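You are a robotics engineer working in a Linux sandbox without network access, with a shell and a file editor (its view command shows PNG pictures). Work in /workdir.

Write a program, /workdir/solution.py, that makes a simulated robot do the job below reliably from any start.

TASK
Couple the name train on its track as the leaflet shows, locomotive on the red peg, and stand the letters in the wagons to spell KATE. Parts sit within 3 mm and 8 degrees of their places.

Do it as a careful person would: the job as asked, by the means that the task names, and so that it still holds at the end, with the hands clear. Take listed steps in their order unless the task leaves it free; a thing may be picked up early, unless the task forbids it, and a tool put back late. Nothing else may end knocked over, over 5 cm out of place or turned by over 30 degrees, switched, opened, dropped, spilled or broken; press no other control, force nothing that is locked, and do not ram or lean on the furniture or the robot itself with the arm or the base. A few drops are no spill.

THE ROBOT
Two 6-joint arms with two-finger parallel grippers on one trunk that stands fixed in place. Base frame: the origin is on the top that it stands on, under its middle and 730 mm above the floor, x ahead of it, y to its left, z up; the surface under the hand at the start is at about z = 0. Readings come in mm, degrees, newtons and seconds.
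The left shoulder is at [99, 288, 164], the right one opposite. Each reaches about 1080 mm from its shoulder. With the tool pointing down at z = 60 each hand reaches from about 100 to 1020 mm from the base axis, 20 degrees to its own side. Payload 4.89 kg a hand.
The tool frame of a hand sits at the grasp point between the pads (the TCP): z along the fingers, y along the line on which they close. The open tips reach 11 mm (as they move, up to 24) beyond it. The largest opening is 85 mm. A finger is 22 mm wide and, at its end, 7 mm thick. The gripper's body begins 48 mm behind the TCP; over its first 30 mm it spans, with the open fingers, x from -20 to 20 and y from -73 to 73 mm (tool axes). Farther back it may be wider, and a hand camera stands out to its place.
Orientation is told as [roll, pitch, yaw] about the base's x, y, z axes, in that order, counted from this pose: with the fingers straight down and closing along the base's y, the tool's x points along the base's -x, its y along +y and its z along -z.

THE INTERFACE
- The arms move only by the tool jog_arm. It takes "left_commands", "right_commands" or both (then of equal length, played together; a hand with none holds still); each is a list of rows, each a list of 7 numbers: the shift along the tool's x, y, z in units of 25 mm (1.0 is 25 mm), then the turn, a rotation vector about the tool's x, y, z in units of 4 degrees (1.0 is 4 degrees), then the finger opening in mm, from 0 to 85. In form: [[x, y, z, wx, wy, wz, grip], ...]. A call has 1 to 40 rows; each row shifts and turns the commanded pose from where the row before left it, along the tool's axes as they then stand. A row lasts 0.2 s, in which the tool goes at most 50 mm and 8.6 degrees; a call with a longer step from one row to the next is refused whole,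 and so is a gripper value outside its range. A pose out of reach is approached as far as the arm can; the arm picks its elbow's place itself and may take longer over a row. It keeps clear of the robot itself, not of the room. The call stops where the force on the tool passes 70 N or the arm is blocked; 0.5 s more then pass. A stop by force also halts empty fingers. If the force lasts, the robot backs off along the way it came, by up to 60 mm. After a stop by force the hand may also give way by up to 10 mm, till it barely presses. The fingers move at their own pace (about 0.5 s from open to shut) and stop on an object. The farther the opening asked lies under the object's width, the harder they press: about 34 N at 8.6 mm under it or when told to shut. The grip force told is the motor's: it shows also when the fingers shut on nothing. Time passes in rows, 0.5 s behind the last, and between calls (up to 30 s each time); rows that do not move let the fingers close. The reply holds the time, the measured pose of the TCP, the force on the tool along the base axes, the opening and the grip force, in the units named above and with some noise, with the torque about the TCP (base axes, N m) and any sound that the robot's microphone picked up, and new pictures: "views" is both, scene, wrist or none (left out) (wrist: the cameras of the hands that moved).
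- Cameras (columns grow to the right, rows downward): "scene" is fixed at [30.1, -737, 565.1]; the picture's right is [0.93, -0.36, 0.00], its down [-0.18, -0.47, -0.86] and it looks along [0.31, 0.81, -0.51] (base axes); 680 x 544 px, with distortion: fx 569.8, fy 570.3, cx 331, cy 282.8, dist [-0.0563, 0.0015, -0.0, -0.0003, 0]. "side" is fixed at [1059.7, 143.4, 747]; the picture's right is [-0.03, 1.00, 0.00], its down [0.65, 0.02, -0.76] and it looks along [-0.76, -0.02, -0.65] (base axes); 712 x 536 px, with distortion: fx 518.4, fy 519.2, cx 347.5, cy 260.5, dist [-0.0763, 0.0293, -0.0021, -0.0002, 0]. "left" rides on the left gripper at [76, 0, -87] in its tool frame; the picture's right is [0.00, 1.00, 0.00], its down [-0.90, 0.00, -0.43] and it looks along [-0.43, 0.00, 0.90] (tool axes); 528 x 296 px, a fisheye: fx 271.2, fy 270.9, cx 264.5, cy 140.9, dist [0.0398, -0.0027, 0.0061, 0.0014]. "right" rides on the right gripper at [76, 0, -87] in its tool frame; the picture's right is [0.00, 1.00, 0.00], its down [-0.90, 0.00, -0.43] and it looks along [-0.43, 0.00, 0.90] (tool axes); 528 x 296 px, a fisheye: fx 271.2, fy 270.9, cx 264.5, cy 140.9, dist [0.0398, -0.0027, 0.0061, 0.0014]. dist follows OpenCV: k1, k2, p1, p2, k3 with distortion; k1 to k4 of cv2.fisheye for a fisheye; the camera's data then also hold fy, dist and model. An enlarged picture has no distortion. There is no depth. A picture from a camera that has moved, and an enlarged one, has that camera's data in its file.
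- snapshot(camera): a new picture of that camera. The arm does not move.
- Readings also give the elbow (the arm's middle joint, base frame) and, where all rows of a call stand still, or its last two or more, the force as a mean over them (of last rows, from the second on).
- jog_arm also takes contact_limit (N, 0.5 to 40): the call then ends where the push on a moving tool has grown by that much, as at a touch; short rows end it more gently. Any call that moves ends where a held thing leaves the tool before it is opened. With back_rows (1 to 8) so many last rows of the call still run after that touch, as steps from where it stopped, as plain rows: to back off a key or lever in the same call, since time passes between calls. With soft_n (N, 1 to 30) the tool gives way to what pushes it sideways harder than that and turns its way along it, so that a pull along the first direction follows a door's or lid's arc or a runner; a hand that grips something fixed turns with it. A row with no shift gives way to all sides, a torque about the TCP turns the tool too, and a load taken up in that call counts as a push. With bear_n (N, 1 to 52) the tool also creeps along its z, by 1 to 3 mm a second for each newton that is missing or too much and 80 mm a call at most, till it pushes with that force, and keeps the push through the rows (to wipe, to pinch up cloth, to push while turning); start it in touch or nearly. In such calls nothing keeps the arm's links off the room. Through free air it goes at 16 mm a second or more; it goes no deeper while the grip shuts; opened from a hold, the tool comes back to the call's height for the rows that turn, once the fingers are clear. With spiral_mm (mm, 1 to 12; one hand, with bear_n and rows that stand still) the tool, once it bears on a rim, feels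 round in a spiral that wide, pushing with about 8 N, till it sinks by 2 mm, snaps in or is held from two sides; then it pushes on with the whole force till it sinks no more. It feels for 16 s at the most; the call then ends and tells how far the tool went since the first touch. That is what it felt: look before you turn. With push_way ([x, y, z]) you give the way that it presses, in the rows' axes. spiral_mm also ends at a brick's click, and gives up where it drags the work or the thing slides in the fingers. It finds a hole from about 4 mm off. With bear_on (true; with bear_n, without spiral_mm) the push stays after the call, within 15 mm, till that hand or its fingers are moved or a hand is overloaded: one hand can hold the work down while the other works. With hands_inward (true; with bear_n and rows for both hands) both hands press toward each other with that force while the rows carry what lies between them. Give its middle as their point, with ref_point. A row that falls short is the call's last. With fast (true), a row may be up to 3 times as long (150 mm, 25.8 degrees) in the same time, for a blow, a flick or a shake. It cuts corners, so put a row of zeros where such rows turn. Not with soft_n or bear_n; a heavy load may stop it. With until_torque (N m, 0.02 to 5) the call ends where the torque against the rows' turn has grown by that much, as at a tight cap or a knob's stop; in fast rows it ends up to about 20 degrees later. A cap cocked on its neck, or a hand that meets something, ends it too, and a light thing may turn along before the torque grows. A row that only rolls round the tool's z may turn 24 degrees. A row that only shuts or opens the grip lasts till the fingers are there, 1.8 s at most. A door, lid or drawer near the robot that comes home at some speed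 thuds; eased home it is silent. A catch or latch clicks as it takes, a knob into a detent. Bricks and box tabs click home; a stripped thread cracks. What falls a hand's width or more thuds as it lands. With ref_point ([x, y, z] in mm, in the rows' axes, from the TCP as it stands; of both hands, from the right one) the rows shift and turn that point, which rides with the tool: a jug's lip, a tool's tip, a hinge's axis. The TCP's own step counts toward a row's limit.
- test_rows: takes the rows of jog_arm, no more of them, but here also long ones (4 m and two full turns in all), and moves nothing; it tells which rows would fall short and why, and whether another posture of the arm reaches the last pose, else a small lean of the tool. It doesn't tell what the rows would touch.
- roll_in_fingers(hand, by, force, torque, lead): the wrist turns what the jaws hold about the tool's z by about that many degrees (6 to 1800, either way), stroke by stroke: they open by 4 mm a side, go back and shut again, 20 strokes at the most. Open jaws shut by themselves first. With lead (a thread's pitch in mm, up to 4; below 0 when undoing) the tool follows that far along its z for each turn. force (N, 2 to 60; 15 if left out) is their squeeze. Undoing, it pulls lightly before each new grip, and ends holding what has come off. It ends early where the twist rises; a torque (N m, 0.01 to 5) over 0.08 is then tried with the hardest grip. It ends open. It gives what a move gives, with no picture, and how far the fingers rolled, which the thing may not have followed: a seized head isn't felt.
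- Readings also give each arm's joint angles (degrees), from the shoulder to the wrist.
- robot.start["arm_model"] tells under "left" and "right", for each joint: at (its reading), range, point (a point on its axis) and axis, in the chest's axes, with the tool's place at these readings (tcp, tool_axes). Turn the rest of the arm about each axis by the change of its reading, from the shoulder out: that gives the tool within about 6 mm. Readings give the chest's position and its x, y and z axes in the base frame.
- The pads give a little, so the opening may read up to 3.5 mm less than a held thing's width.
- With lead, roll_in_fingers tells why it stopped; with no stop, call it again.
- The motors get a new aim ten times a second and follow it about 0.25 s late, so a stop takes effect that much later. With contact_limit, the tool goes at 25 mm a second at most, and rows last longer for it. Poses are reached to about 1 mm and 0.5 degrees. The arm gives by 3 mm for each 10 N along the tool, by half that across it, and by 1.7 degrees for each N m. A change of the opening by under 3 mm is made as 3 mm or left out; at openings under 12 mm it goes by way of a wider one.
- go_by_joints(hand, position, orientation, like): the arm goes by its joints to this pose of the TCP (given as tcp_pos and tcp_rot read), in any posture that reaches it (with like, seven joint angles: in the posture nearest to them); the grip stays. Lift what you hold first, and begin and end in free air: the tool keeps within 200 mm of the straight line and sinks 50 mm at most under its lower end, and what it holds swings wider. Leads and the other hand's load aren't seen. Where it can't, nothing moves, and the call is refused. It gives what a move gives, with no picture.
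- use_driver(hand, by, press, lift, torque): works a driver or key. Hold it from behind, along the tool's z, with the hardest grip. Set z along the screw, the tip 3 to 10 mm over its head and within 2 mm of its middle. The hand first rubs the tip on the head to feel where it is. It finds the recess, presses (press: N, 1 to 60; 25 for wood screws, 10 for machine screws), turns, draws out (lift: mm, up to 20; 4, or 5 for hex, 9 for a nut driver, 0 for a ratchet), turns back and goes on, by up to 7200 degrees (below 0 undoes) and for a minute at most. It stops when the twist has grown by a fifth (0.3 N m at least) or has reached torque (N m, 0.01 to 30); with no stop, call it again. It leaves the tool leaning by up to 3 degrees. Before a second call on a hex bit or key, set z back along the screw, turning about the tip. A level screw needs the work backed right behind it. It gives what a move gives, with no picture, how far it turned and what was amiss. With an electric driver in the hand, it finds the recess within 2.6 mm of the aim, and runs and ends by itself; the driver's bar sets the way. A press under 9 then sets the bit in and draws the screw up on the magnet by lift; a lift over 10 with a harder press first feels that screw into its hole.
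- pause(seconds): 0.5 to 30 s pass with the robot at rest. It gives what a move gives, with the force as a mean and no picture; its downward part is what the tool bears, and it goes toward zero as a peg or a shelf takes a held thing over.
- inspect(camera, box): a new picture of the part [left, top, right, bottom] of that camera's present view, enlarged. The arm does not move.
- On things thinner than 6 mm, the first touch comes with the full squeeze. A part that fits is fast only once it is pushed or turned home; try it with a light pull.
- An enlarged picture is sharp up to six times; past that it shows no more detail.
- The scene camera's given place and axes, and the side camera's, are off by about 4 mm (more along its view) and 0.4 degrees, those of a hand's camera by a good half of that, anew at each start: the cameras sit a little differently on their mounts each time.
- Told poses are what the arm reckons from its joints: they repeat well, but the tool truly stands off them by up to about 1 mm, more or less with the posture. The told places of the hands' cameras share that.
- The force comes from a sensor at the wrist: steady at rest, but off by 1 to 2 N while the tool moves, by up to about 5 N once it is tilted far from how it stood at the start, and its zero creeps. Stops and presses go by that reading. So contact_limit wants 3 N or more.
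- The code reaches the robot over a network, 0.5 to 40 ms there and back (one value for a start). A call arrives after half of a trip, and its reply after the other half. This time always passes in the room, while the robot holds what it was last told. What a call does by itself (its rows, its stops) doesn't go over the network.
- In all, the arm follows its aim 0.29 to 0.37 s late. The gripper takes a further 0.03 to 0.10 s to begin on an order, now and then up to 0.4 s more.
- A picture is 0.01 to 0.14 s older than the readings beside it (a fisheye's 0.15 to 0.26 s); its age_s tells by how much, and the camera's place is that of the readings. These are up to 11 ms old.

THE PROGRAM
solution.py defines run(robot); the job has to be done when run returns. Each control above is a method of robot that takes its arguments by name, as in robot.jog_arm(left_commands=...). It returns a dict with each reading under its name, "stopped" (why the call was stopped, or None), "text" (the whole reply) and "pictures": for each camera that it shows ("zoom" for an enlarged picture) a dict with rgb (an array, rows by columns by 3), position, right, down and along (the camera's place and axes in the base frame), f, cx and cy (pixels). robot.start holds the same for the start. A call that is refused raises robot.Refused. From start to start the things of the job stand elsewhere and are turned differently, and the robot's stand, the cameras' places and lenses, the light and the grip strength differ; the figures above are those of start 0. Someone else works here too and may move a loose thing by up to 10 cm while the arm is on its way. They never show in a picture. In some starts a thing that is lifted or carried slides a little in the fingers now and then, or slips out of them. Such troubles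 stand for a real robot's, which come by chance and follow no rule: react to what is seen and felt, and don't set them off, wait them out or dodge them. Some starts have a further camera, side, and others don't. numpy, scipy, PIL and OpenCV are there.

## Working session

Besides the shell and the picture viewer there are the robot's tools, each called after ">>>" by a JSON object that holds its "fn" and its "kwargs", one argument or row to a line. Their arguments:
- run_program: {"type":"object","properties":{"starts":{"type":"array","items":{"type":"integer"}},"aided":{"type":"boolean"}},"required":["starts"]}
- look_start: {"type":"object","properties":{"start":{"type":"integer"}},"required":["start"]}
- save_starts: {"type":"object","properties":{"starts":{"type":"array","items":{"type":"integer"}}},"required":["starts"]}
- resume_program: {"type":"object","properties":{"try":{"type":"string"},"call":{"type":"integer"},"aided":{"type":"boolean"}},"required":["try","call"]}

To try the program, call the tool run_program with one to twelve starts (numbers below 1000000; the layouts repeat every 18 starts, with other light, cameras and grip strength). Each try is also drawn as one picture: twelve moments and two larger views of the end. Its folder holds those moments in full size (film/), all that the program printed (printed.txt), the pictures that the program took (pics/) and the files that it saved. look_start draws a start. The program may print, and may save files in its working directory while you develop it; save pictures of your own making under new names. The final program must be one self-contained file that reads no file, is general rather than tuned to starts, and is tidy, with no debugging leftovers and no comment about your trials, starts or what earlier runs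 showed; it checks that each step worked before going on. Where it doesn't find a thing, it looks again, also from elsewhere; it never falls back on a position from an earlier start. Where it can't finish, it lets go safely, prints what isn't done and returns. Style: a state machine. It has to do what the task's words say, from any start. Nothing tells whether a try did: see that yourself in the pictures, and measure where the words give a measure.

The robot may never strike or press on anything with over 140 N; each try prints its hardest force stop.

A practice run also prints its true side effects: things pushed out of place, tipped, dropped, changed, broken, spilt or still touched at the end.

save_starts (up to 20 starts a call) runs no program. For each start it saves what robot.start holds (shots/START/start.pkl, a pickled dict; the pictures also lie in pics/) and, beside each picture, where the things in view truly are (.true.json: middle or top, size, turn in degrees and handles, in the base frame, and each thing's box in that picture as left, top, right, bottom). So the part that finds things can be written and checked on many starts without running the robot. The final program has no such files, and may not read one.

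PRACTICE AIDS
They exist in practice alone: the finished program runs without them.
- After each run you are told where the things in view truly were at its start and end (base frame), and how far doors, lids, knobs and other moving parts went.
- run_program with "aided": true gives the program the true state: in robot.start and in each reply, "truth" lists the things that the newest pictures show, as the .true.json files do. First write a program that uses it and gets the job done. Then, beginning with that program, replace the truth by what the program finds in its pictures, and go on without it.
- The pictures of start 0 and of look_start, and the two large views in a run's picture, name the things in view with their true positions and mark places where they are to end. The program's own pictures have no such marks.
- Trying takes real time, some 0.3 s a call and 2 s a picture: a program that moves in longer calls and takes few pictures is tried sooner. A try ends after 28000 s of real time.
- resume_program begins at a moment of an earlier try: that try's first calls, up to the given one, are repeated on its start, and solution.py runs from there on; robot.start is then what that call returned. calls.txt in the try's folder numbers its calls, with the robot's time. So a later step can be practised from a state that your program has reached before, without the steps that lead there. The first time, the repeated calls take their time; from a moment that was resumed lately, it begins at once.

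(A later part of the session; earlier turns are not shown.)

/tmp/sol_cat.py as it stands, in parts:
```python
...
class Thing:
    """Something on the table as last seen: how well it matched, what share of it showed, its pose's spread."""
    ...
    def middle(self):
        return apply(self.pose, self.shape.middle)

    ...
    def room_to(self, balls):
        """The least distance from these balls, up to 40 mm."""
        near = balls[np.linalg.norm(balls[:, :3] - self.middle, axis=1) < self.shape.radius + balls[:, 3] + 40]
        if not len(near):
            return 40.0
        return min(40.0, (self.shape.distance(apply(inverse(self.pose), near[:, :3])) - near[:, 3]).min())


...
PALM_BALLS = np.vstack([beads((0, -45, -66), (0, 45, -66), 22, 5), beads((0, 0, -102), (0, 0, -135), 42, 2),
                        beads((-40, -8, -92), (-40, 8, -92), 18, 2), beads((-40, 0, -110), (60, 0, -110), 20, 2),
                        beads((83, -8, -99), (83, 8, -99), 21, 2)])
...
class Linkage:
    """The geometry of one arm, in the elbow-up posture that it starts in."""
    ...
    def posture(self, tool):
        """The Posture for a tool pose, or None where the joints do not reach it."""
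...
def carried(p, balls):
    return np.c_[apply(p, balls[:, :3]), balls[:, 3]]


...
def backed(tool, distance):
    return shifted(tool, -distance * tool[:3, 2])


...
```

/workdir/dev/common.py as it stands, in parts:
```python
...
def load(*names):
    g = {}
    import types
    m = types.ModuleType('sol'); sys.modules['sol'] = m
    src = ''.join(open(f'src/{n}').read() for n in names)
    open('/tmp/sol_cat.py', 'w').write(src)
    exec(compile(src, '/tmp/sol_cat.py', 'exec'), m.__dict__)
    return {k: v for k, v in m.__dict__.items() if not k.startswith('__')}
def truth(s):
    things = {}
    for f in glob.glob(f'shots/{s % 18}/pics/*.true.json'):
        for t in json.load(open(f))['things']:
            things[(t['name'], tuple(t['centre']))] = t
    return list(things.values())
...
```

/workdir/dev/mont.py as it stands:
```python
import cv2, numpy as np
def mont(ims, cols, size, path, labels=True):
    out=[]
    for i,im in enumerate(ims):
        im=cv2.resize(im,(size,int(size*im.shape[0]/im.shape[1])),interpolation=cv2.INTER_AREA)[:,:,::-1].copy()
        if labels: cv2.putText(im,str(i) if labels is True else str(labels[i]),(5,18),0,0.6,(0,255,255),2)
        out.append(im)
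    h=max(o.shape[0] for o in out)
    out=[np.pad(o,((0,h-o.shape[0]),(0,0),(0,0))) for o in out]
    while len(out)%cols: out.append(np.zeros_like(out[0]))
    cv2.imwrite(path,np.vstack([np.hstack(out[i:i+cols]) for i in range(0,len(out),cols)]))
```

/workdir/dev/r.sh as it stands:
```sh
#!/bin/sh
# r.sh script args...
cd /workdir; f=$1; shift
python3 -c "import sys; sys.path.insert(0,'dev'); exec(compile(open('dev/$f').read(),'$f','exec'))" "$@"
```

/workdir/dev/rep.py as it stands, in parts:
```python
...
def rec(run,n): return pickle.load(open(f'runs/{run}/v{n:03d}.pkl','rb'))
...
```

```bash
cd /workdir && cat src/f_job.py
```

```text
# --------------------------------------------------------------------------------------- job

MOST_STATES = 500
MOST_SECONDS = 3000
TRIES_PER_STEP = 20
SEARCHES_PER_STEP = 3
GRIPPED = [0.8, 0.5, 2, 1.2, 1, 1]
TWISTED = [6, 0.5, 6, 3, 12, 1.5]
LOWERINGS = [((0, 0), 9), ((0, 0), 14), ((1, 0), 14), ((-1, 0), 14), ((0, 0.9), 14), ((0, -0.9), 14)]


class Job:
    """The state machine. Each state is a method that returns the next one."""

    def __init__(self, robot):
        self.robot, self.place = robot, Workplace(robot)
        self.step = self.part = self.plan = None
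        self.origin = self.last_seen = self.reading = None
        self.tries, self.searches = Counter(), Counter()
        self.tried, self.handled, self.troubles = [], {}, {}
        self.setbacks, self.inspected = 0, False

    @property
    def train(self):
        return self.place.train

    def run(self):
        state = self.begin
        for _ in range(MOST_STATES):
            try:
                state = state()
            except (Mishap, self.robot.Refused) as mishap:
                self.troubles[self.step] = str(mishap)
                state = self.begin if self.step is None else self.recover
            if not state:
                return
        self.finish()

    def start_over(self, trouble):
        """Notes why this try at the part came to nothing."""
        self.troubles[self.step] = trouble
        self.tried.append((self.part.middle, None))
        return self.choose

    # Getting to know the table

    def begin(self):
        """Lifts the hands above all that stands on the table."""
        self.tries[None] += 1
        if self.tries[None] > SEARCHES_PER_STEP:
            return self.finish
        for hand in self.place.hands:
            hand.follow(line(hand.aim, shifted(hand.aim, max(0.0, 400 - hand.aim[2, 3]) * Z)))
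        return self.survey if self.place.leaflet else self.find_leaflet

    def find_leaflet(self):
        """Finds the leaflet's stand, which the arms have to keep clear of."""
        best = Thing('leaflet', None)
        for y, slant in ((0, 40), (-120, 32), (120, 32), (-300, 36), (300, 36)):
            view = self.place.look(np.array([590.0, y, 110]), 330, 600, slant, (180, 165, 195))
            if view:
                poses = [pose((x, y + aside, 0), turn(Z, yaw))
                         for x in range(400, 651, 30) for aside in range(-200, 201, 50) for yaw in range(-120, -55, 5)]
                best = best_of([best, view.find(Thing('leaflet', None), poses, 30, LEVEL)])
            if best.merit > 0.6:
                break
        self.place.leaflet = best if best.merit > 0.3 else None
        return self.survey

    def survey(self):
        """Looks over the table for the parts and the track."""
        views = (self.place.overlook(spot, 18) for spot in FIRST_VIEWS)
        track = best_of(track for view in views if view for track in view.discover('track'))
        if not track:
            return self.find_track
        self.place.train = Train(track)
        return self.calibrate

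    def find_track(self):
        """Looks for the track all over the table; what is on it is taken to have moved with it."""
        for spot in views_round(self.train.track.landmark if self.train else np.array(FIRST_VIEWS[0])):
            view = self.place.overlook(spot, 28)
            track = view and best_of(view.discover('track'))
            if track:
                self.place.train = self.train or Train(track)
                self.train.move_to(track.pose)
                self.place.loose = list(filter(self.place.is_loose, self.place.loose))
                return self.calibrate
        raise Mishap('the track was not found')

    def calibrate(self):
        """Has each hand look at the red peg from four sides, to learn how its camera sits."""
        track, found = self.train.track, False
        for hand in self.place.hands[::-1]:
            views = (self.look_at_peg(bearing + np.array([-20, 0, 20]), [hand]) for bearing in (0, 90, 180, 270))
            looks = [(view.camera, self.train.measure_track(view)) for view in views if view]
            least = max([0.45] + [0.75 * seen.merit for _, seen in looks])
            if looks := [(camera, seen) for camera, seen in looks if seen.merit > least]:
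                self.train.move_to(hand.calibrate(track, looks))
                self.train.anchor, found = track.pose, True
        if not found:
            raise Mishap('the track is not where it was')
        return self.inspect if self.train.parts else self.find_boards

    def find_boards(self):
        """Finds the boards that the parts are laid out on, since a finger must not come down on one."""
        self.place.boards = []
        for spot in BOARD_VIEWS:
            view = self.place.look(spot, 330, 600, 15)
            poses = [pose(spot + aside, turn(Z, yaw)) for aside in box((-90, 0, 90), (-90, 0, 90), (0,)) for yaw in range(0, 180, 3)]
            if view and (board := view.find(Thing('board', None), poses, 50, LEVEL)).merit > PLAIN:
                self.place.boards.append(Thing('board', shifted(board.pose, -3 * Z)))
        return self.choose

    def look_at_peg(self, bearings=ALL_ROUND, hands=None):
        return self.place.look(apply(self.train.track.pose, (TRACK_PEG + 25, 0, 14)), 70, 230, 24, bearings, hands)

    # Fetching a part

    def choose(self):
        """Takes up the first step that is not done, with the likeliest part for it or with one that is in its way."""
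        if self.place.loads:
            return self.resume
        steps = [step for step in range(len(STEPS)) if self.train.is_ready_for(step)
                 and self.tries[step] < TRIES_PER_STEP and self.searches[step] < SEARCHES_PER_STEP]
        if not steps or self.place.time > MOST_SECONDS:
            return self.finish if self.inspected else self.inspect
        self.step = steps[0]
        self.tries[self.step] += 1
        self.part = min(self.candidates(), key=self.awkwardness, default=None)
        if not self.part:
            return self.search
        if not self.seems_home():
            self.part = self.place.topmost(self.in_the_way() or self.part)
        return self.examine

    def in_the_way(self):
        """Another loose part that lies in the place of this step, if there is one."""
        place = Thing(STEPS[self.step], self.train.goal(self.step)).balls
        return next((thing for thing in self.place.loose_parts if thing is not self.part and thing.room_to(place) < 1), None)

    def candidates(self):
        return [thing for thing in self.place.loose if thing.kind == STEPS[self.step]]

    def awkwardness(self, part):
        failures = sum(np.linalg.norm(middle - part.middle) < 15 for middle, _ in self.tried)
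        distance = np.linalg.norm(part.middle - self.train.goal(self.step)[:3, 3])
        return distance + 200 * failures + 1500 * max(0, 0.55 - part.merit)

    def search(self):
        """Looks over the table again, beginning where the part was last seen."""
        for spot in views_round(self.train.track.middle if self.last_seen is None else self.last_seen):
            self.place.overlook(spot, 22 + 6 * self.searches[self.step])
            if any(thing.merit > GOOD_ENOUGH for thing in self.candidates()):
                return self.choose
        self.searches[self.step] += 1
        self.troubles[self.step] = 'the part was not found'
        return self.choose

    def examine(self):
        """Looks at the part and its neighbours from near by, if it can from before one of its sides."""
        old, self.last_seen = self.part, self.part.middle
        view = self.place.look(old.middle, 105, 280, 36, old.sides) or self.place.look(old.middle, 105, 330, 20)
        if not view:
            return self.start_over('no hand finds a way to look at the part')
        self.place.take_note(view, old)
        part = best_of(thing for thing in self.place.loose if thing.kind == old.kind and coincide(thing, old))
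        if not part or part.merit < GOOD_ENOUGH:
            return self.start_over('the part is no longer where it was')
        self.part = part
        self.settle_reading()
        return self.accept if self.seems_home() and self.train.shows_home(view, self.step, part) else self.make_plan

    def settle_reading(self):
        """A and T look the same from both sides; they are taken to face the way that K did, or as they were left."""
        part = self.part
        if part.kind == 'K' and self.reading is None:
            self.reading = part.pose
        elif part.kind in TWO_FACED:
            known = self.handled[part.kind].pose if part.kind in self.handled else self.reading
            if known is not None and part.pose[:3, 0] @ known[:3, 0] < 0:
                part.pose = part.half_turned()

    def seems_home(self):
        return self.part.kind == STEPS[self.step] and within(self.train.goal(self.step), self.part.pose, 5, 8)

    def can_go_home(self):
        return self.part.kind == STEPS[self.step] and self.train.is_ready_for(self.step) and not self.in_the_way()

    def make_plan(self):
        """Finds a hand and a grasp that take the part to its place, else to where it can be taken anew."""
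        self.plan = Planner(self.place, self.part, self.tried).plan(self.train.goal(self.step) if self.can_go_home() else None)
        if not self.plan:
            return self.start_over('no hand finds a way to take the part')
        self.tried.append((self.part.middle, self.plan.grasp))
        return self.pick

    def pick(self):
        """Looks once more from just above the part, takes it, and lifts it."""
        hand, grasp, part = self.plan.hand, self.plan.grasp, self.part
        hand.opening = grasp.opening
        if not self.place.travel(hand, backed(part.pose @ grasp.tool, HOVER)):
            return self.start_over('the hand finds no way to the part')
        view = self.place.view(hand, part.middle, 1.3 * part.shape.radius)
        seen = view.find(part, [part.pose, part.half_turned()] if part.kind == 'wagon' else [part.pose], 10, LOOSE / 4, 2)
        if seen.merit < GOOD_ENOUGH or not within(seen.pose, part.pose, 7, 8):
            return self.start_over('the part is no longer where it was')
        joined = view.fit(part, part.spread + ARM_ERROR)
        part.pose = (joined if joined.merit > seen.merit - 0.06 else seen).pose
        self.origin, self.setbacks, self.inspected = part.pose, 0, False

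        tool = part.pose @ grasp.tool
        if not grasp.width:
            return self.drag
        if hand.feel_to(backed(tool, 35), 5) > 2 or hand.feel_to(tool, 2.5) > 2.5:
            raise Mishap('the fingers met something on their way to the part')
        hand.grip(0.0)
        if abs(hand.width - grasp.width) > 4:
            raise Mishap('the fingers did not close on the part as meant')
        hand.take(part, inverse(grasp.tool))
        self.place.loose.remove(part)
        self.handled[part.kind] = part
        short = hand.feel_to(shifted(hand.aim, 14 * (part.pose[:3, 2] if part.tilt < 12 else Z)), 3, 15)
        self.check_load()
        if short > 5:
            self.release(hand)
            return self.start_over('the part did not come free')
        return self.put_in_place if self.plan.stop is None else self.set_down

    def drag(self):
        """Bears on the part with the shut fingers and draws it to where it has more room."""
        hand, part = self.plan.hand, self.part
        tool, shift = part.pose @ self.plan.grasp.tool, (self.plan.stop - part.pose)[:3, 3] * (1, 1, 0)
        if hand.feel_to(shifted(tool, 6 * Z), 4) > 3:
            raise Mishap('the fingers met something on their way to the part')
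        hand.feel_to(shifted(tool, -5 * Z), 1.2, 4)
        hand.follow(line(hand.aim, shifted(hand.aim, shift), 1.5), bear_n=5, push_way=list(-hand.aim[2, :3]))
        part.pose = self.plan.stop
        hand.feel_to(shifted(hand.aim, 30 * Z), 5, 15)
        return self.choose

    # Putting it down

    def has_load(self):
        return bool(self.place.loads) and abs(self.plan.hand.width - self.plan.grasp.width) < 5

    def check_load(self):
        if not self.has_load():
            raise Mishap('the part has left the fingers')

    def sight_load(self, view):
        """Measures how the part sits in the fingers: as it was gripped, or slid down, or twisted."""
        hand, part = self.plan.hand, self.part
        self.check_load()
        axes, gripped = hand.tool[:3, :3], hand.tool @ inverse(self.plan.grasp.tool)
        seen = max((view.fit(part, spread_of(GRIPPED, axes), shifted(gripped, -slide * Z)) for slide in (0, 3.5, 7)),
                   key=lambda thing: thing.merit - 0.015 * gap(thing.pose, part.pose)[0])
        poses = [nudged(gripped, np.r_[depth * axes[:, 2], pitch * axes[:, 1]], part.landmark)
                 for pitch in range(-30, 31, 6) for depth in (0, 6)]
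        twisted = view.find(part, poses, 10, spread_of(TWISTED, axes), 5)
        # A letter in its usual grip is seen edge on, where a wrong pose can match nearly as well.
        if twisted.merit > seen.merit + (0.3 if self.plan.grasp.width < 10 else 0.08):
            seen = twisted
        if seen.merit > GOOD_ENOUGH:
            hand.take(part, inverse(hand.tool) @ seen.pose)

    def sight_joint(self):
        """Measures the held part and its place in one picture."""
        joint = apply(self.train.goal(self.step), (-HITCH[self.part.kind] / 2, 0, 15) if self.part.kind in HITCH else (0, 0, 5))
        view = self.place.view(self.plan.hand, (joint + self.part.middle) / 2, 62)
        self.sight_load(view)
        if not self.train.sight(view, self.step):
            raise Mishap('the train is not where it was')

    def tool_for(self, where, height):
        """The tool pose that holds the part so far above this pose."""
        return shifted(where @ inverse(self.plan.hand.hold), height * Z)

    def tool_over_goal(self, offset, height):
        return self.tool_for(self.train.goal(self.step) @ pose((*offset, 0)), height)

    def put_in_place(self):
        """Lines the part up over its place and lowers it by feel, until it is seen to be home."""
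        hand = self.plan.hand
        behind = (6, 0) if self.part.kind in HITCH else (0, 0)
        if not self.place.travel(hand, self.tool_over_goal(behind, 40)):
            raise Mishap('the hand finds no way to the train')
        self.sight_joint()
        self.line_up(behind, 1)
        for nudge, force in LOWERINGS:
            self.line_up(nudge, 3)
            hand.feel_to(shifted(hand.aim, (self.tool_over_goal(nudge, -1.5) - hand.tool)[2, 3] * Z), 1.2, force)
            self.sight_joint()
            if self.train.is_home(self.step, self.part):
                return self.let_go
            hand.follow(line(hand.aim, shifted(hand.aim, (self.tool_over_goal(nudge, 13) - hand.tool)[2, 3] * Z), 3))
            self.sight_joint()
        raise Mishap('the part does not go into its place')

    def line_up(self, offset, moves):
        """Brings the part to just above its place, looking anew after each move."""
        hand = self.plan.hand
        for _ in range(moves):
            above = self.tool_over_goal(offset, 13)
            if np.linalg.norm((above - hand.tool)[:2, 3]) < 0.55 and within(above, hand.tool, 2, 0.8):
                return
            if hand.feel_to(above @ inverse(hand.tool) @ hand.aim, 4) > 3:
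                raise Mishap('the part met something above its place')
            self.sight_joint()

    def let_go(self):
        """Lets go, and sees that the part stays where it belongs."""
        hand, part = self.plan.hand, self.part
        self.release(hand)
        view = self.place.view(hand, part.middle, 70)
        return self.accept if self.train.shows_home(view, self.step, part) else self.start_over('the part did not stay in its place')

    def accept(self):
        self.place.loose.remove(self.part)
        self.train.parts[self.step] = self.part
        self.tried, self.place.used_eyes, self.last_seen = [], [], None
        return self.choose

    def set_down(self):
        """Puts the part on the table: where it was planned, else on any free spot, else where it came from."""
        hand = self.plan.hand
        others = Planner(self.place, self.part, []).indirect([(0, hand, self.plan.grasp)])
        stops = itertools.chain([] if self.setbacks else [self.plan.stop],
                                (plan.stop for plan in itertools.islice(others, 24)), [self.origin])
        stop = next((stop for stop in stops if self.place.travel(hand, self.tool_for(stop, BOARD_HEIGHT + 25))), None)
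        if stop is None:
            raise Mishap('the hand finds no way to a free spot')
        self.sight_load(self.place.view(hand, self.part.middle, 1.3 * self.part.shape.radius))
        if hand.feel_to(self.tool_for(stop, BOARD_HEIGHT + 5), 4) > 3:
            self.place.avoid(self.part.middle)
            raise Mishap('the part met something above a free spot')
        hand.feel_to(self.tool_for(stop, -3), 1.2, 4)
        self.check_load()
        self.release(hand)
        return self.choose

    def release(self, hand):
        """Opens the fingers a little and draws them back."""
        part, hand.load = hand.load, None
        if part:
            part.merit, self.last_seen = 1.0, part.middle
            self.place.loose.append(part)
        hand.grip(min(max(hand.width + 10, hand.opening), WIDE_OPEN))
        hand.feel_to(backed(hand.aim, 50), 5, 15)

    # Setting things right, and ending

    def recover(self):
        """Frees the hands after a mishap."""
        near_train = fallen = False
        for hand in self.place.hands:
            hand.follow([hand.aim])
            if hand.tool[2, 3] < 400 and self.train.track.room_to(np.array([[*hand.tool[:2, 3], 10, 50]])) < 0:
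                near_train, self.last_seen = True, hand.tool[:3, 3]
            if hand.load and not self.has_load():
                fallen, self.last_seen, hand.load = True, hand.tool[:3, 3], None
            if hand.tool[2, 3] < TRAVEL_HEIGHT + 20:
                if hand.load:
                    hand.feel_to(shifted(hand.aim, 30 * Z), 5, 15)
                else:
                    self.release(hand)
        return self.look_round if near_train or fallen else self.choose

    def look_round(self):
        """Takes note of what lies where the mishap was, and farther off until a fallen part is found."""
        for spot in views_round(self.last_seen)[:5]:
            self.place.overlook(spot, 22)
            things = [*self.place.loose, *self.place.loads, *self.train.parts.values()]
            if sum(thing.kind == self.part.kind and thing.merit > GOOD_ENOUGH for thing in things) >= STEPS.count(self.part.kind):
                break
        return self.inspect if self.train.track.room_to(np.array([[*self.last_seen[:2], 10, 80]])) < 0 else self.choose

    def resume(self):
        """Goes on with a part that is still in hand: to its place once more, else to a free spot."""
        self.setbacks += 1
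        if self.setbacks == 1 and self.plan.stop is None and self.can_go_home():
            return self.put_in_place
        return self.set_down if self.setbacks < 6 else self.finish

    def inspect(self):
        """Looks at the track and at each part of the train; what is not in its place counts as loose again."""
        views = (self.look_at_peg() for _ in range(3))
        if not any(self.train.sight(view, 0) for view in views if view):
            return self.find_track
        for step, part in sorted(self.train.parts.items()):
            views = (self.place.look(part.middle, 70, 260, 35, part.sides) for _ in range(3))
            if step in self.train.parts and not any(self.train.shows_home(view, step, part) for view in views if view):
                self.place.loose += self.train.take_out(step)
                self.troubles[step] = 'the part is not in its place'
        self.inspected = True
        return self.choose

    def finish(self):
        """Puts down what is still held, takes the hands away, and tells what is not done."""
        for hand in sorted(self.place.hands, key=lambda hand: hand.tool[2, 3]):
            with contextlib.suppress(Mishap, self.robot.Refused):
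                if hand.load:
                    hand.feel_to(shifted(hand.aim, -hand.load.corners[:, 2].min() * Z), 2, 5)
                    self.release(hand)
                self.place.park(hand)
        for step, kind in enumerate(STEPS):
            if not self.train or step not in self.train.parts:
                name = f'wagon {step}' if kind == 'wagon' else f'letter {kind}' if kind in WORD else kind
                print(f'Not done: {name}:', self.troubles.get(step if self.train else None, 'an earlier step was not done'))


def views_round(place):
    """This place, then all places from which the table is looked over, the nearest first."""
    return [place[:2], *sorted(FIRST_VIEWS + FURTHER_VIEWS, key=lambda spot: np.linalg.norm(spot - place[:2]))]


def run(robot):
    Job(robot).run()
```

```bash
cd /workdir && cat dev/trace.py; cat dev/v_board.py; cat dev/v_disc.py; cat dev/rep.py; cat dev/ed.py; cat dev/t.sh; cat dev/m.sh
```

```text
# ---- dev tracing
import time as _time, pickle as _pickle, sys as _sys
DEV_SECONDS, DEV_EXTRA = 1700, 24
DEV_DRAG = 0.35
DEV_LETGO = (0.1, 0.8, 3)  # chance per carry of a vehicle, of a letter, and most times: practice of the recovery
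np.set_printoptions(suppress=True, linewidth=200)
_T = dict(n=0, t=0.0, view=None, items=[], log=open('trace.txt', 'w'), truth=None, t0=_time.time())
def _log(*a):
    print(f"[{_T['t']:.0f}]", *a, file=_T['log'], flush=True)
def _desc(t):
    R = t.pose[:3, :3]
    return f"{t.kind} {t.middle.round(1)} yaw {np.degrees(np.arctan2(R[1,0],R[0,0])):.1f} tilt {t.tilt:.1f}"
def _flush():
    v = _T['view']
    if v is None: return
    im = cv2.resize(v._rgb, None, fx=1.5, fy=1.5, interpolation=cv2.INTER_CUBIC)
    for kind, p, known, text in _T['items']:
        t = Thing(kind, p)
        P = apply(p, t.shape.edges[t.shape.edges_from(apply(inverse(p), v.eye))])
        keep = v.blockers; v.blockers = [Thing(b.kind, q, b.shape) for b, q in v._blockers if b is not known] + v._screens
        for u in v.project(P[v.shows(P)]):
            cv2.circle(im, tuple(((u + .5) * 24 - 8).astype(int)), 12, (255, 0, 255), -1, cv2.LINE_AA, 4)
        v.blockers = keep
        cv2.putText(im, text, tuple((v.project(t.landmark) * 1.5).clip(30, 700).astype(int)), 0, 0.7, (255, 255, 0), 2)
    cv2.imwrite(f"v{v._n:03d}.jpg", im[:, :, ::-1], [cv2.IMWRITE_JPEG_QUALITY, 85])
    _T['view'], _T['items'] = None, []
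def _wrap(cls, name, after):
    f = getattr(cls, name)
    def g(self, *a, **k):
        r = f(self, *a, **k); after(self, r, *a, **k); return r
    g.__name__ = name; setattr(cls, name, g)
def _view_init(self, r, picture, camera, blockers=()):
    _flush(); _T['n'] += 1; self._n = _T['n']; self._rgb = picture['rgb']; _T['view'] = self
    self._screens = [b for b in blockers if isinstance(b, Screen)]; blockers = [b for b in blockers if not isinstance(b, Screen)]; self._blockers = [(b, b.pose.copy()) for b in blockers]
    _pickle.dump(dict(png=cv2.imencode('.png', picture['rgb'])[1], f=picture['f'], cx=picture['cx'], cy=picture['cy'], camera=camera, width=_T.get('width'),
                      blockers=[(b.kind, b.pose) for b in blockers], state=_T.get('state'), part=_T['job'].part and (_T['job'].part.kind, _T['job'].part.pose), hold=_T['job'].plan and inverse(_T['job'].plan.grasp.tool), tool=_T.get('tool'), step=_T['job'].step), open(f"v{self._n:03d}.pkl", 'wb'))
    _log('  view', self._n)
_wrap(View, '__init__', _view_init)
_depth = [0]
def _traced(name):
    f = getattr(View, name)
    def g(self, known, *a, **k):
        _depth[0] += 1
        try: r = f(self, known, *a, **k)
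        finally: _depth[0] -= 1
        if not _depth[0]:
            if known.pose is not None:
                ref = a[1] if name == 'fit' and len(a) > 1 else known.pose
                _log(f'    {name} {known.kind} s{r.merit:.2f} sh{r.shown:.2f} d', to_twist(inverse(ref) @ r.pose).round(2))
                _T['items'] = [i for i in _T['items'] if i[2] is not known]
            elif r.merit > 0.3: _log(f'    seen {_desc(r)} s{r.merit:.2f} sh{r.shown:.2f}')
            if known.pose is not None or r.merit > 0.3: _T['items'].append((known.kind, r.pose, known, f'{r.merit:.2f}'))
        return r
    setattr(View, name, g)
_traced('fit'); _traced('find')
_wrap(Hand, 'feel_to', lambda s, r, goal, *a, **k: _log(f'  feel {s.side} to {goal[:3,3].round(1)} off {(s.tool-goal)[:3,3].round(1)} F {_T["F"][s.side]}'))
_wrap(Hand, 'grip', lambda s, r, o: _log(f'  grip {o:.0f} -> {s.width} F {_T["F"][s.side]}'))
_wrap(Hand, 'reaches', lambda s, r, p: r or _log('  unreachable', s.side, p[-1][:3, 3].round(), _T['text'][:110]))
_wrap(Workplace, 'travel', lambda s, r, h, g, *a, **k: _log(f'  travel {h.side} {g[:3,3].round()} tilt {angle_between(g[:3,2],-Z):.0f} {r}'))
_cal = Hand.calibrate
def _calibrate(self, track, looks):
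    m = self.mount; r = _cal(self, track, looks); _log('  mount', self.side, len(looks), to_twist(inverse(m) @ self.mount).round(2), self.offset.round(1), _desc(Thing('track', r))); return r
Hand.calibrate = _calibrate
_hv = Hand.view
def _hand_view(self, *a, **k):
    _T['width'] = self.width; _T['tool'] = self.tool; return _hv(self, *a, **k)
Hand.view = _hand_view
_wrap(Train, 'is_home', lambda s, r, step, part: gap(s.goal(step), part.pose)[0] > 30 or _log('  home?', r, part.kind, to_twist(inverse(s.goal(step)) @ part.pose).round(2)))
def _so(s, r, trouble): print(f"[{_T['t']:.0f}] over step {s.step}: {trouble}"); _log('  OVER', trouble)
_wrap(Job, 'start_over', _so)
def _state(name):
    f = getattr(Job, name)
    def g(self):
        _T['state'] = name; _T['job'] = self
        extra = ''
        if name in ('examine', 'make_plan'): extra = _desc(self.part) + f' up {self.part.pose[2,:3].round(2)}'
        if name == 'pick':
            G = self.plan.grasp; extra = f"{self.plan.hand.side} w{G.width} o{G.opening} cost {G.cost:.1f} z {G.tool[:3,2].round(2)} x {G.tool[:3,0].round(2)} stop {None if self.plan.stop is None else self.plan.stop[:3,3].round()}"
        if name == 'drag': print(f"[{_T['t']:.0f}] drag"); extra = (self.plan.stop - self.part.pose)[:3, 3].round()
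        if name in ('recover', 'search', 'find_track') or name == 'begin' and self.troubles: extra = self.troubles.get(self.step, ''); print(f"[{_T['t']:.0f}] {name} step {self.step}: {extra}")
        _log(name.upper(), f'step {self.step} call {_T.get("calls")}', extra)
        if name == 'choose' and (_T['t'] > DEV_SECONDS or sum(self.tries.values()) - 1 - len(self.train.parts) > DEV_EXTRA): print('dev abort'); return None
        return f(self)
    g.__name__ = name; setattr(Job, name, g)
for _n in ('begin find_leaflet survey calibrate choose search examine make_plan pick put_in_place set_down let_go accept recover look_round inspect resume finish find_track find_boards drag').split():
    if hasattr(Job, _n): _state(_n)
_put = Job.put_in_place
def _put_in_place(self):
    if 'rng' not in _T: _T['rng'] = np.random.default_rng(int(self.robot.start['pictures']['scene']['rgb'].sum())); _T['lets'] = []
    rng, hand, P = _T['rng'], self.plan.hand, self.place
    if len(_T['lets']) < DEV_LETGO[2] and self.step not in _T['lets'] and rng.random() < DEV_LETGO[self.part.kind in WORD]:
        _T['lets'].append(self.step)
        for _ in range(10):
            u = rng.random(); others = [t for t in P.loose if t.kind in LETTER_PAINTS and t.kind in 'KATE']
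            if u < 0.6: spot = apply(self.train.track.pose, (rng.uniform(-120, 190), rng.choice((-1, 1)) * rng.uniform(33, 55), 0))
            elif u < 0.8 and P.leaflet: spot = apply(P.leaflet.pose, (rng.uniform(-200, 200), rng.uniform(-35, 0), 0))
            elif P.boards: spot = apply(P.boards[0].pose, turn(Z, 0) @ (rng.uniform(-130, 130), rng.uniform(-150, 150), 0)); spot[1] = P.boards[0].corners[:, 1].max() + rng.uniform(-10, 30)
            else: continue
            R = turn(Z, rng.uniform(-70, 70)) @ turn(rng.normal(size=3) * (1, 1, 0), 20) @ hand.tool[:3, :3]
            tool = pose(np.r_[spot[:2], 0] - R @ (inverse(hand.tool) @ np.r_[self.part.middle, 1])[:3] + 120 * Z, R)
            if P.room(hand, tool, 40) > 3 and P.travel(hand, tool):
                hand.grip(min(hand.width + 25, 85)); _T['drag'] = rng.random() < DEV_DRAG
                print(f"[{_T['t']:.0f}] practice let go of {self.part.kind} at", spot[:2].round())
                raise Mishap('practice')
    return _put(self)
_put_in_place.__name__ = 'put_in_place'; Job.put_in_place = _put_in_place
_plans = Planner.plans
def _dev_plans(self, goal):
    if _T.pop('drag', False): yield from self.drags()
    yield from _plans(self, goal)
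Planner.plans = _dev_plans
class _Robot:
    def __init__(self, robot): self._r = robot; self.start = robot.start; self.Refused = robot.Refused
    def __getattr__(self, name):
        def call(**k):
            _T['calls'] = _T.get('calls', 0) + 1
            r = getattr(self._r, name)(**k)
            if 'bear_n' in k: _log('  BEAR', r['text'][:420].replace('\n', ' | '))
            _T['t'] = r.get('time_s', _T['t']); _T['text'] = r['text']
            if 'left_ft_force' in r: _T['F'] = {s: r[s + '_ft_force'] for s in ('left', 'right')}
            if r['stopped']: _log('  STOPPED', r['stopped'][:150])
            snd = [f'{a}: {b}' for a, b in r.items() if 'sound' in a or 'heard' in a or 'microphone' in a]
            if snd: _log('  SOUND', snd)
            return r
        return call
_run = run
def run(robot):
    try:
        _run(_Robot(robot))
    finally:
        _flush(); j = _T['job']
from rep import *
ims=[]
for run in sys.argv[1:]:
    s=int(run.split('start')[1]); T=[t for t in truth(s) if 'board' in t['name']]
    for n in range(10,30):
        d=rec(run,n)
        if d['state']!='find_boards': continue
        v=view_of(d); spot=BOARD_VIEWS[int(v.eye[1]>0)]; t0=time.time()
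        poses=[pose(spot+aside,turn(Z,yaw)) for aside in box((-90,0,90),(-90,0,90),(0,)) for yaw in range(0,180,3)]
        b=v.find(Thing('board',None),poses,50,LEVEL); t=min(T,key=lambda t:abs(t['centre'][1]-spot[1])); yaw=np.degrees(np.arctan2(b.pose[1,0],b.pose[0,0]))
        print(s,n,f'merit {b.merit:.2f} like {v.likeness(b,b):.2f} shown {b.shown:.2f} err',(b.middle-t['centre']).round(1),round((yaw-t['yaw']+90)%180-90,1),f'{time.time()-t0:.1f}s')
        ims.append(cv2.resize(overlay(g,v,[b],1,rgb=v.rgb),(390,390))[:,:,::-1])
while len(ims)%4: ims.append(ims[0]*0)
cv2.imwrite('dev/a.png',np.vstack([np.hstack(ims[i:i+4]) for i in range(0,min(len(ims),12),4)]))
from rep import *
import os
out={}
for run in sorted(glob.glob('runs/017_start*'))[int(sys.argv[2])::2]:
    run=run[5:]
    for f in sorted(glob.glob(f'runs/{run}/v*.pkl')):
        n=int(f[-7:-4]); d=rec(run,n)
        if d['state'] not in ('look_round','examine','search') or not d['part']: continue
        if d['state']=='search' and n%3: continue
        v=view_of(d); k=d['part'][0]; t0=time.time()
        T=[t for t in v.discover(k) if not any(b.kind==k and coincide(b,t) for b in v.blockers)]
        out[run,n]=(d['state'],k,[(t.merit,t.pose,t.middle) for t in T],time.time()-t0)
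pickle.dump(out,open(f'/tmp/disc_{sys.argv[1]}{sys.argv[2]}.pkl','wb'))
import sys; sys.path.insert(0,'dev')
from common import *
g=load('a_geometry.py','b_parts.py','c_vision.py','d_arm.py','e_cell.py','f_job.py'); globals().update(g)
np.set_printoptions(suppress=True,linewidth=200)
def rec(run,n): return pickle.load(open(f'runs/{run}/v{n:03d}.pkl','rb'))
def view_of(d,blockers=None):
    pic=dict(rgb=cv2.imdecode(d['png'],1),f=d['f'],cx=d['cx'],cy=d['cy'])
    B=[Thing(k,p,hand_body(d['width']) if k=='hand' else None) for k,p in d['blockers']]
    v=View(pic,d['camera'],B if blockers is None else B[:1]+blockers); v.rgb=pic['rgb']; return v
def sub(p, *pairs):
    s=open(p).read()
    for a,b in pairs:
        assert s.count(a)==1, (p, s.count(a), a[:70])
        s=s.replace(a,b)
    open(p,'w').write(s)
def between(p,a,b):
    s=open(p).read(); i=s.index(a); return s[i:s.index(b,i)] if b else s[i:]
#!/bin/sh
# t.sh run t0 t1 [exclude-regex]
awk -v a=$2 -v b=$3 '{t=substr($1,2)+0} t>=a && t<=b' /workdir/runs/$1/trace.txt | grep -v "${4:-seen }" | cut -c1-${W:-135}
#!/bin/sh
# m.sh run cols size n n n -> dev/a.png
r=$1; c=$2; z=$3; shift 3
python3 - "$r" "$c" "$z" "$@" <<'PY'
import sys, cv2, numpy as np
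r,c,z=sys.argv[1],int(sys.argv[2]),int(sys.argv[3]); ims=[]
for n in sys.argv[4:]:
    rr=r
    if ':' in n: s,n=n.split(':'); rr=r.split('_')[0]+'_start'+s
    im=cv2.resize(cv2.imread(f'/workdir/runs/{rr}/v{int(n):03d}.jpg'),(z,z),interpolation=cv2.INTER_AREA); cv2.putText(im,n,(5,20),0,0.7,(0,255,0),2); ims.append(im)
while len(ims)%c: ims.append(ims[0]*0)
cv2.imwrite('/workdir/dev/a.png',np.vstack([np.hstack(ims[i:i+c]) for i in range(0,len(ims),c)]))
PY
```

```bash
cd /workdir && W=200 dev/t.sh 017_start88 660 730 ; cat runs/017_start88/printed.txt; cat dev/common.py; ls runs/017_start88 | head -20; ls runs/017_start88/film
```

```text
[664]   travel left [192. 174.  65.] tilt 45 True
[664]   view 90
[664]     fit A s0.61 sh1.00 d [-0.45 -0.2  -0.19  0.22  0.01  1.56]
[664]     fit A s0.10 sh1.00 d [ 1.34  0.52 -0.18  0.35 -0.02  0.41]
[664]     fit A s0.03 sh1.00 d [-2.16 -1.01  0.07  0.26  0.52  0.03]
[664]     find A s0.63 sh0.96 d [-0.76 -0.88 -0.3   0.78 -0.09 -2.26]
[666]   feel left to [191.8 173.5  46.4] off [-0.1 -0.2  0.7] F [-1.1, 0.9, 1.0]
[670]   STOPPED stopped in row 17 (left hand): the force on the tool changed by as much as was asked; the commanded pose now lies on the row's line, as far along as t
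[670]   feel left to [191.8 173.5  26.4] off [ 0.5 -0.3  3.5] F [-0.3, -0.1, 1.3]
[671]   grip 61 -> 61.3 F [-0.4, 0.6, 0.5]
[674]   feel left to [159.6 162.3  66.1] off [ 0.6  0.2 -0.4] F [-0.1, 0.1, 0.6]
[674] CHOOSE step 6 call 362 
[674] EXAMINE step 6 call 362 A [210.6 179.6  18. ] yaw 112.7 tilt 88.4 up [ 1.   -0.    0.03]
[677]   travel left [162. 137. 189.] tilt 19 True
[678]   grip 85 -> 85.0 F [0.1, 0.0, -0.2]
[678]   view 91
[678]     find A s0.14 sh1.00 d [ 0.08  6.36  2.93  2.46 -4.37 -2.71]
[678]     fit A s0.16 sh1.00 d [ 0.9   1.22 -0.23  1.93 -3.98 -0.28]
[678]     fit A s0.15 sh1.00 d [-0.93 -1.23 -0.23 -1.99  4.   -0.34]
[678]     fit A s0.71 sh1.00 d [ 2.69  1.7   0.33  0.78 -1.2  -0.29]
[678] MAKE_PLAN step 6 call 366 A [211.6 178.1  12.7] yaw -71.0 tilt 106.5 up [ 0.96 -0.   -0.28]
[687]   travel left [125. 150. 650.] tilt 0 True
[687] PICK step 6 call 370 right w8 o30 cost 4.0 z [-0.71  0.   -0.71] x [ 0.71  0.   -0.71] stop None
[694]   travel right [234. 115.  52.] tilt 61 True
[694]   view 92
[694]     find A s0.89 sh1.00 d [ 0.26 -0.71  0.68  0.46 -1.07 -0.51]
[694]     fit A s0.70 sh1.00 d [-1.17 -0.78  0.39  0.4  -0.57 -0.35]
[696]   STOPPED stopped in row 4 (right hand): the arm was blocked (forearm on something outside); the commanded pose is now the measured one
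[696]   feel right to [229.8 131.1  40.9] off [ 4.3 -6.5 24. ] F [-2.5, -0.4, 2.1]
[696] RECOVER step 6 call 374 the fingers met something on their way to the part
[700]   grip 40 -> 40.0 F [-2.2, -0.4, 2.3]
[703]   feel right to [248.8  83.   88.6] off [-0.9  0.5 -0.6] F [-2.7, -0.2, 2.3]
[703] CHOOSE step 6 call 378 
[703] EXAMINE step 6 call 378 A [212.7 177.8  12.3] yaw -69.3 tilt 107.6 up [ 0.95  0.   -0.3 ]
[708]   travel right [ 125. -150.  650.] tilt 0 True
[713]   travel left [152. 199. 183.] tilt 19 True
[713]   view 93
[713]     find A s0.79 sh1.00 d [-1.64  0.26 -0.43 -0.    0.59  0.3 ]
[713]     fit A s0.04 sh1.00 d [ 0.31 -0.28 -0.68 -1.   -2.63 -0.18]
[713]     fit A s0.04 sh1.00 d [-0.3   0.24 -0.73  0.87  2.55 -0.2 ]
[713]     fit A s0.79 sh1.00 d [ 1.23  0.85  1.04  0.19 -0.2  -0.19]
[713] MAKE_PLAN step 6 call 383 A [211.9 178.6  11.5] yaw -70.4 tilt 107.0 up [ 0.96 -0.   -0.29]
[721]   travel left [125. 150. 650.] tilt 0 True
[721] PICK step 6 call 387 right w8 o19 cost 5.8 z [-0.82  0.   -0.57] x [ 0.57  0.   -0.82] stop [237.  98.   5.]
[727]   travel right [233. 121.  62.] tilt 52 True
[727]   view 94
[727]     find A s0.90 sh1.00 d [ 1.78 -0.57  0.67 -0.15 -0.56  0.07]
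[727]     fit A s0.71 sh1.00 d [-0.49 -0.43  0.56 -0.02 -0.01 -0.41]
[729]   feel right to [228.1 134.8  50.9] off [-0.6  0.4 -0.3] F [-2.3, -0.5, 2.4]
[442] practice let go of K at [410.  25.]
[442] recover step 5: practice
[556] practice let go of A at [406.  79.]
[556] recover step 6: practice
[696] recover step 6: the fingers met something on their way to the part
[834] practice let go of T at [324. -68.]
[834] recover step 7: practice
[890] drag
end t=1039 calls=578 views=140 real=3469 cpu=188 tries=[1, 1, 1, 1, 1, 1, 2, 6, 3, 1] placed=9 rss=208
import sys, pickle, json, glob, time
sys.path.insert(0, 'dev')
from mont import mont
def load(*names):
    g = {}
    import types
    m = types.ModuleType('sol'); sys.modules['sol'] = m
    src = ''.join(open(f'src/{n}').read() for n in names)
    open('/tmp/sol_cat.py', 'w').write(src)
    exec(compile(src, '/tmp/sol_cat.py', 'exec'), m.__dict__)
    return {k: v for k, v in m.__dict__.items() if not k.startswith('__')}
def truth(s):
    things = {}
    for f in glob.glob(f'shots/{s % 18}/pics/*.true.json'):
        for t in json.load(open(f))['things']:
            things[(t['name'], tuple(t['centre']))] = t
    return list(things.values())
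import numpy as np, cv2
def cam_of(p):
    from scipy.spatial.transform import Rotation
    T = np.eye(4); T[:3, :3] = Rotation.from_matrix(np.array([p['right'], p['down'], p['along']]).T).as_matrix(); T[:3, 3] = p['position']; return T
def overlay(g, view, things, k=2, texts=None, rgb=None):
    im = cv2.resize((view.image if rgb is None else rgb).clip(0, 255).astype(np.uint8), None, fx=k, fy=k, interpolation=cv2.INTER_CUBIC)
    for i, t in enumerate(things):
        e = t.shape.edges_from(g['apply'](g['inverse'](t.pose), view.eye))
        P = g['apply'](t.pose, t.shape.edges[e]); uv = view.project(P); sh = view.shows(P, but=t)
        for u, s in zip(uv, sh):
            if np.abs(u).max() < 3000: cv2.circle(im, tuple(((u + .5) * k * 16 - 8).astype(int)), 14, (255, 0, 255) if s else (0, 120, 255), -1, cv2.LINE_AA, 4)
        if texts is not None:
            u = (view.project(g['apply'](t.pose, t.shape.landmark)) * k).clip(30, 528 * k - 90).astype(int)
            cv2.putText(im, texts[i], tuple(u + [-30, 50]), 0, 0.45 * k, (255, 255, 0), 2)
    return im
NAMES = {'wagon': 'toy wagon', 'locomotive': 'toy locomotive', 'track': 'train track', 'leaflet': 'name train leaflet', 'K': 'red letter', 'A': 'yellow letter', 'T': 'green letter', 'E': 'purple letter', 'L': 'teal letter', 'N': 'pink letter'}
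calls.txt
film
film.png
pics
printed.txt
solution.py
trace.txt
v001.jpg
v001.pkl
v002.jpg
v002.pkl
v003.jpg
v003.pkl
v004.jpg
v004.pkl
v005.jpg
v005.pkl
v006.jpg
v006.pkl
v007.jpg
00_0s.png
01_43s.png
02_72s.png
03_121s.png
04_184s.png
05_243s.png
06_340s.png
07_434s.png
08_604s.png
09_833s.png
10_929s.png
11_1039s.png
```

```bash
cd /workdir && cat > dev/x.py <<'EOF'
from rep import *
d=rec('017_start88',92)
tool=d['tool']; print(tool.round(2))
st=pickle.load(open(glob.glob(f'shots/{88%18}/start.pkl')[0],'rb'))
L=Linkage(st,'right')
print('foot',L.foot, L.upper,L.lower,L.tool,L.knuckle,L.wrist_offset,L.shoulder_offset)
for t in truth(88): print(t['name'], t['centre'], t.get('size'), t.get('yaw'))
for back in (0,5,10,20,55):
    T=backed(tool,-back); P=L.posture(T)
    print(back, T[:3,3].round(), 'wrist min z',(P.wrist[:,2]-P.wrist[:,3]).min().round(1),'forearm',(P.forearm[:,2]-P.forearm[:,3]).min().round(1), 'palm', (carried(T,PALM_BALLS)[:,2]-PALM_BALLS[:,3]).min().round(1))
P=L.posture(tool)
print(P.forearm.round()); print(P.wrist.round()); print(carried(tool,PALM_BALLS).round())
for k,p in d['blockers']:
    if k!='hand':
        t=Thing(k,p); print(k,t.middle.round(), t.room_to(P.wrist).round(1) if hasattr(t.room_to(P.wrist),'round') else 40, t.room_to(P.forearm), t.room_to(carried(tool,PALM_BALLS)))
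EOF
dev/r.sh x.py; sed -n 372,378p runs/017_start88/calls.txt | cut -c1-400
```

```text
[[ -0.16   0.94  -0.29 233.54]
 [  0.45   0.33   0.83 115.33]
 [  0.88   0.    -0.48  52.18]
 [  0.     0.     0.     1.  ]]
foot [  59.9 -420.2  164.1] 425.0478630960153 392.0699674806262 242.03063000000003 99.95837098176064 134.0461619421133 138.0177524813384
train track [358.0, 31.0, 17.0] [360.0, 70.0, 33.0] -88.0
toy locomotive [432.0, 523.0, 29.0] [94.0, 37.0, 57.0] 5.0
toy wagon [415.0, 311.0, 27.0] [74.0, 37.0, 30.0] -156.0
toy wagon [244.0, -27.0, 15.0] [74.0, 37.0, 30.0] 71.0
toy wagon [206.0, 363.0, 15.0] [74.0, 37.0, 30.0] -93.0
toy wagon [294.0, 497.0, 20.0] [74.0, 37.0, 30.0] -167.0
purple letter [450.0, -265.0, 30.0] [30.0, 8.0, 51.0] -90.0
red letter [375.0, -265.0, 30.0] [34.0, 8.0, 51.0] -90.0
green letter [375.0, -365.0, 30.0] [34.0, 8.0, 51.0] -90.0
yellow letter [300.0, -365.0, 30.0] [34.0, 8.0, 51.0] -90.0
wagon board [394.0, 368.0, 6.0] [240.0, 280.0, 12.0] -82.0
pink letter [450.0, -365.0, 30.0] [34.0, 8.0, 51.0] -90.0
name train leaflet [610.0, 10.0, 133.0] [420.0, 193.0, 265.0] -90.0
letter board [370.0, -315.0, 6.0] [240.0, 280.0, 12.0] -90.0
teal letter [300.0, -265.0, 30.0] [30.0, 8.0, 51.0] -90.0
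0 [234. 115.  52.] wrist min z 75.1 forearm 81.8 palm 43.1
5 [232. 119.  50.] wrist min z 71.2 forearm 78.0 palm 40.7
10 [231. 124.  47.] wrist min z 67.3 forearm 74.3 palm 38.3
20 [228. 132.  43.] wrist min z 59.7 forearm 67.1 palm 33.5
55 [217. 161.  26.] wrist min z 34.5 forearm 43.0 palm 16.7
[[ 181. -167.  512.   60.]
 [ 221. -223.  512.   60.]
 [ 260. -280.  512.   60.]
 [ 260. -280.  512.   42.]
 [ 266. -276.  468.   42.]
 [ 271. -272.  425.   42.]
 [ 276. -268.  382.   42.]
 [ 281. -265.  339.   42.]
 [ 287. -261.  296.   42.]
 [ 292. -257.  253.   42.]
 [ 297. -254.  210.   42.]
 [ 303. -250.  167.   42.]
 [ 308. -246.  124.   42.]]
[[ 316. -259.  124.   42.]
 [ 288. -218.  124.   42.]
 [ 259. -177.  124.   42.]
 [ 231. -137.  124.   42.]
 [ 220. -144.  117.   42.]
 [ 262. -115.  143.   42.]
 [ 304.  -85.  168.   42.]
 [ 309.  -97.  175.   42.]
 [ 295.  -58.  152.   42.]
 [ 281.  -19.  130.   42.]]
[[210.  46.  84.  22.]
 [232.  53.  84.  22.]
 [253.  61.  84.  22.]
 [274.  68.  84.  22.]
 [295.  76.  84.  22.]
 [263.  31. 101.  42.]
 [273.   4. 117.  42.]
 [259.  18.  61.  18.]
 [274.  24.  61.  18.]
 [272.   6.  70.  20.]
 [256.  51. 158.  20.]
 [241.  68. 172.  21.]
 [256.  73. 172.  21.]]
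track [359.  32.  17.] 40 40.0 40.0
locomotive [355. 157.  39.] 40 40.0 40.0
wagon [357.  85.  26.] 40 40.0 40.0
wagon [360.  24.  26.] 40 40.0 40.0
wagon [361. -38.  26.] 40 40.0 40.0
wagon [ 364. -100.   26.] 40 40.0 40.0
K [358.  84.  57.] 40 40.0 36.50381400573018
leaflet [614.  12. 132.] 40 40.0 40.0
372 693.9 s jog_arm
373 693.9 s inspect
374 696.0 s jog_arm
375 697.3 s jog_arm
376 698.5 s jog_arm
377 699.6 s jog_arm
378 702.8 s jog_arm
```

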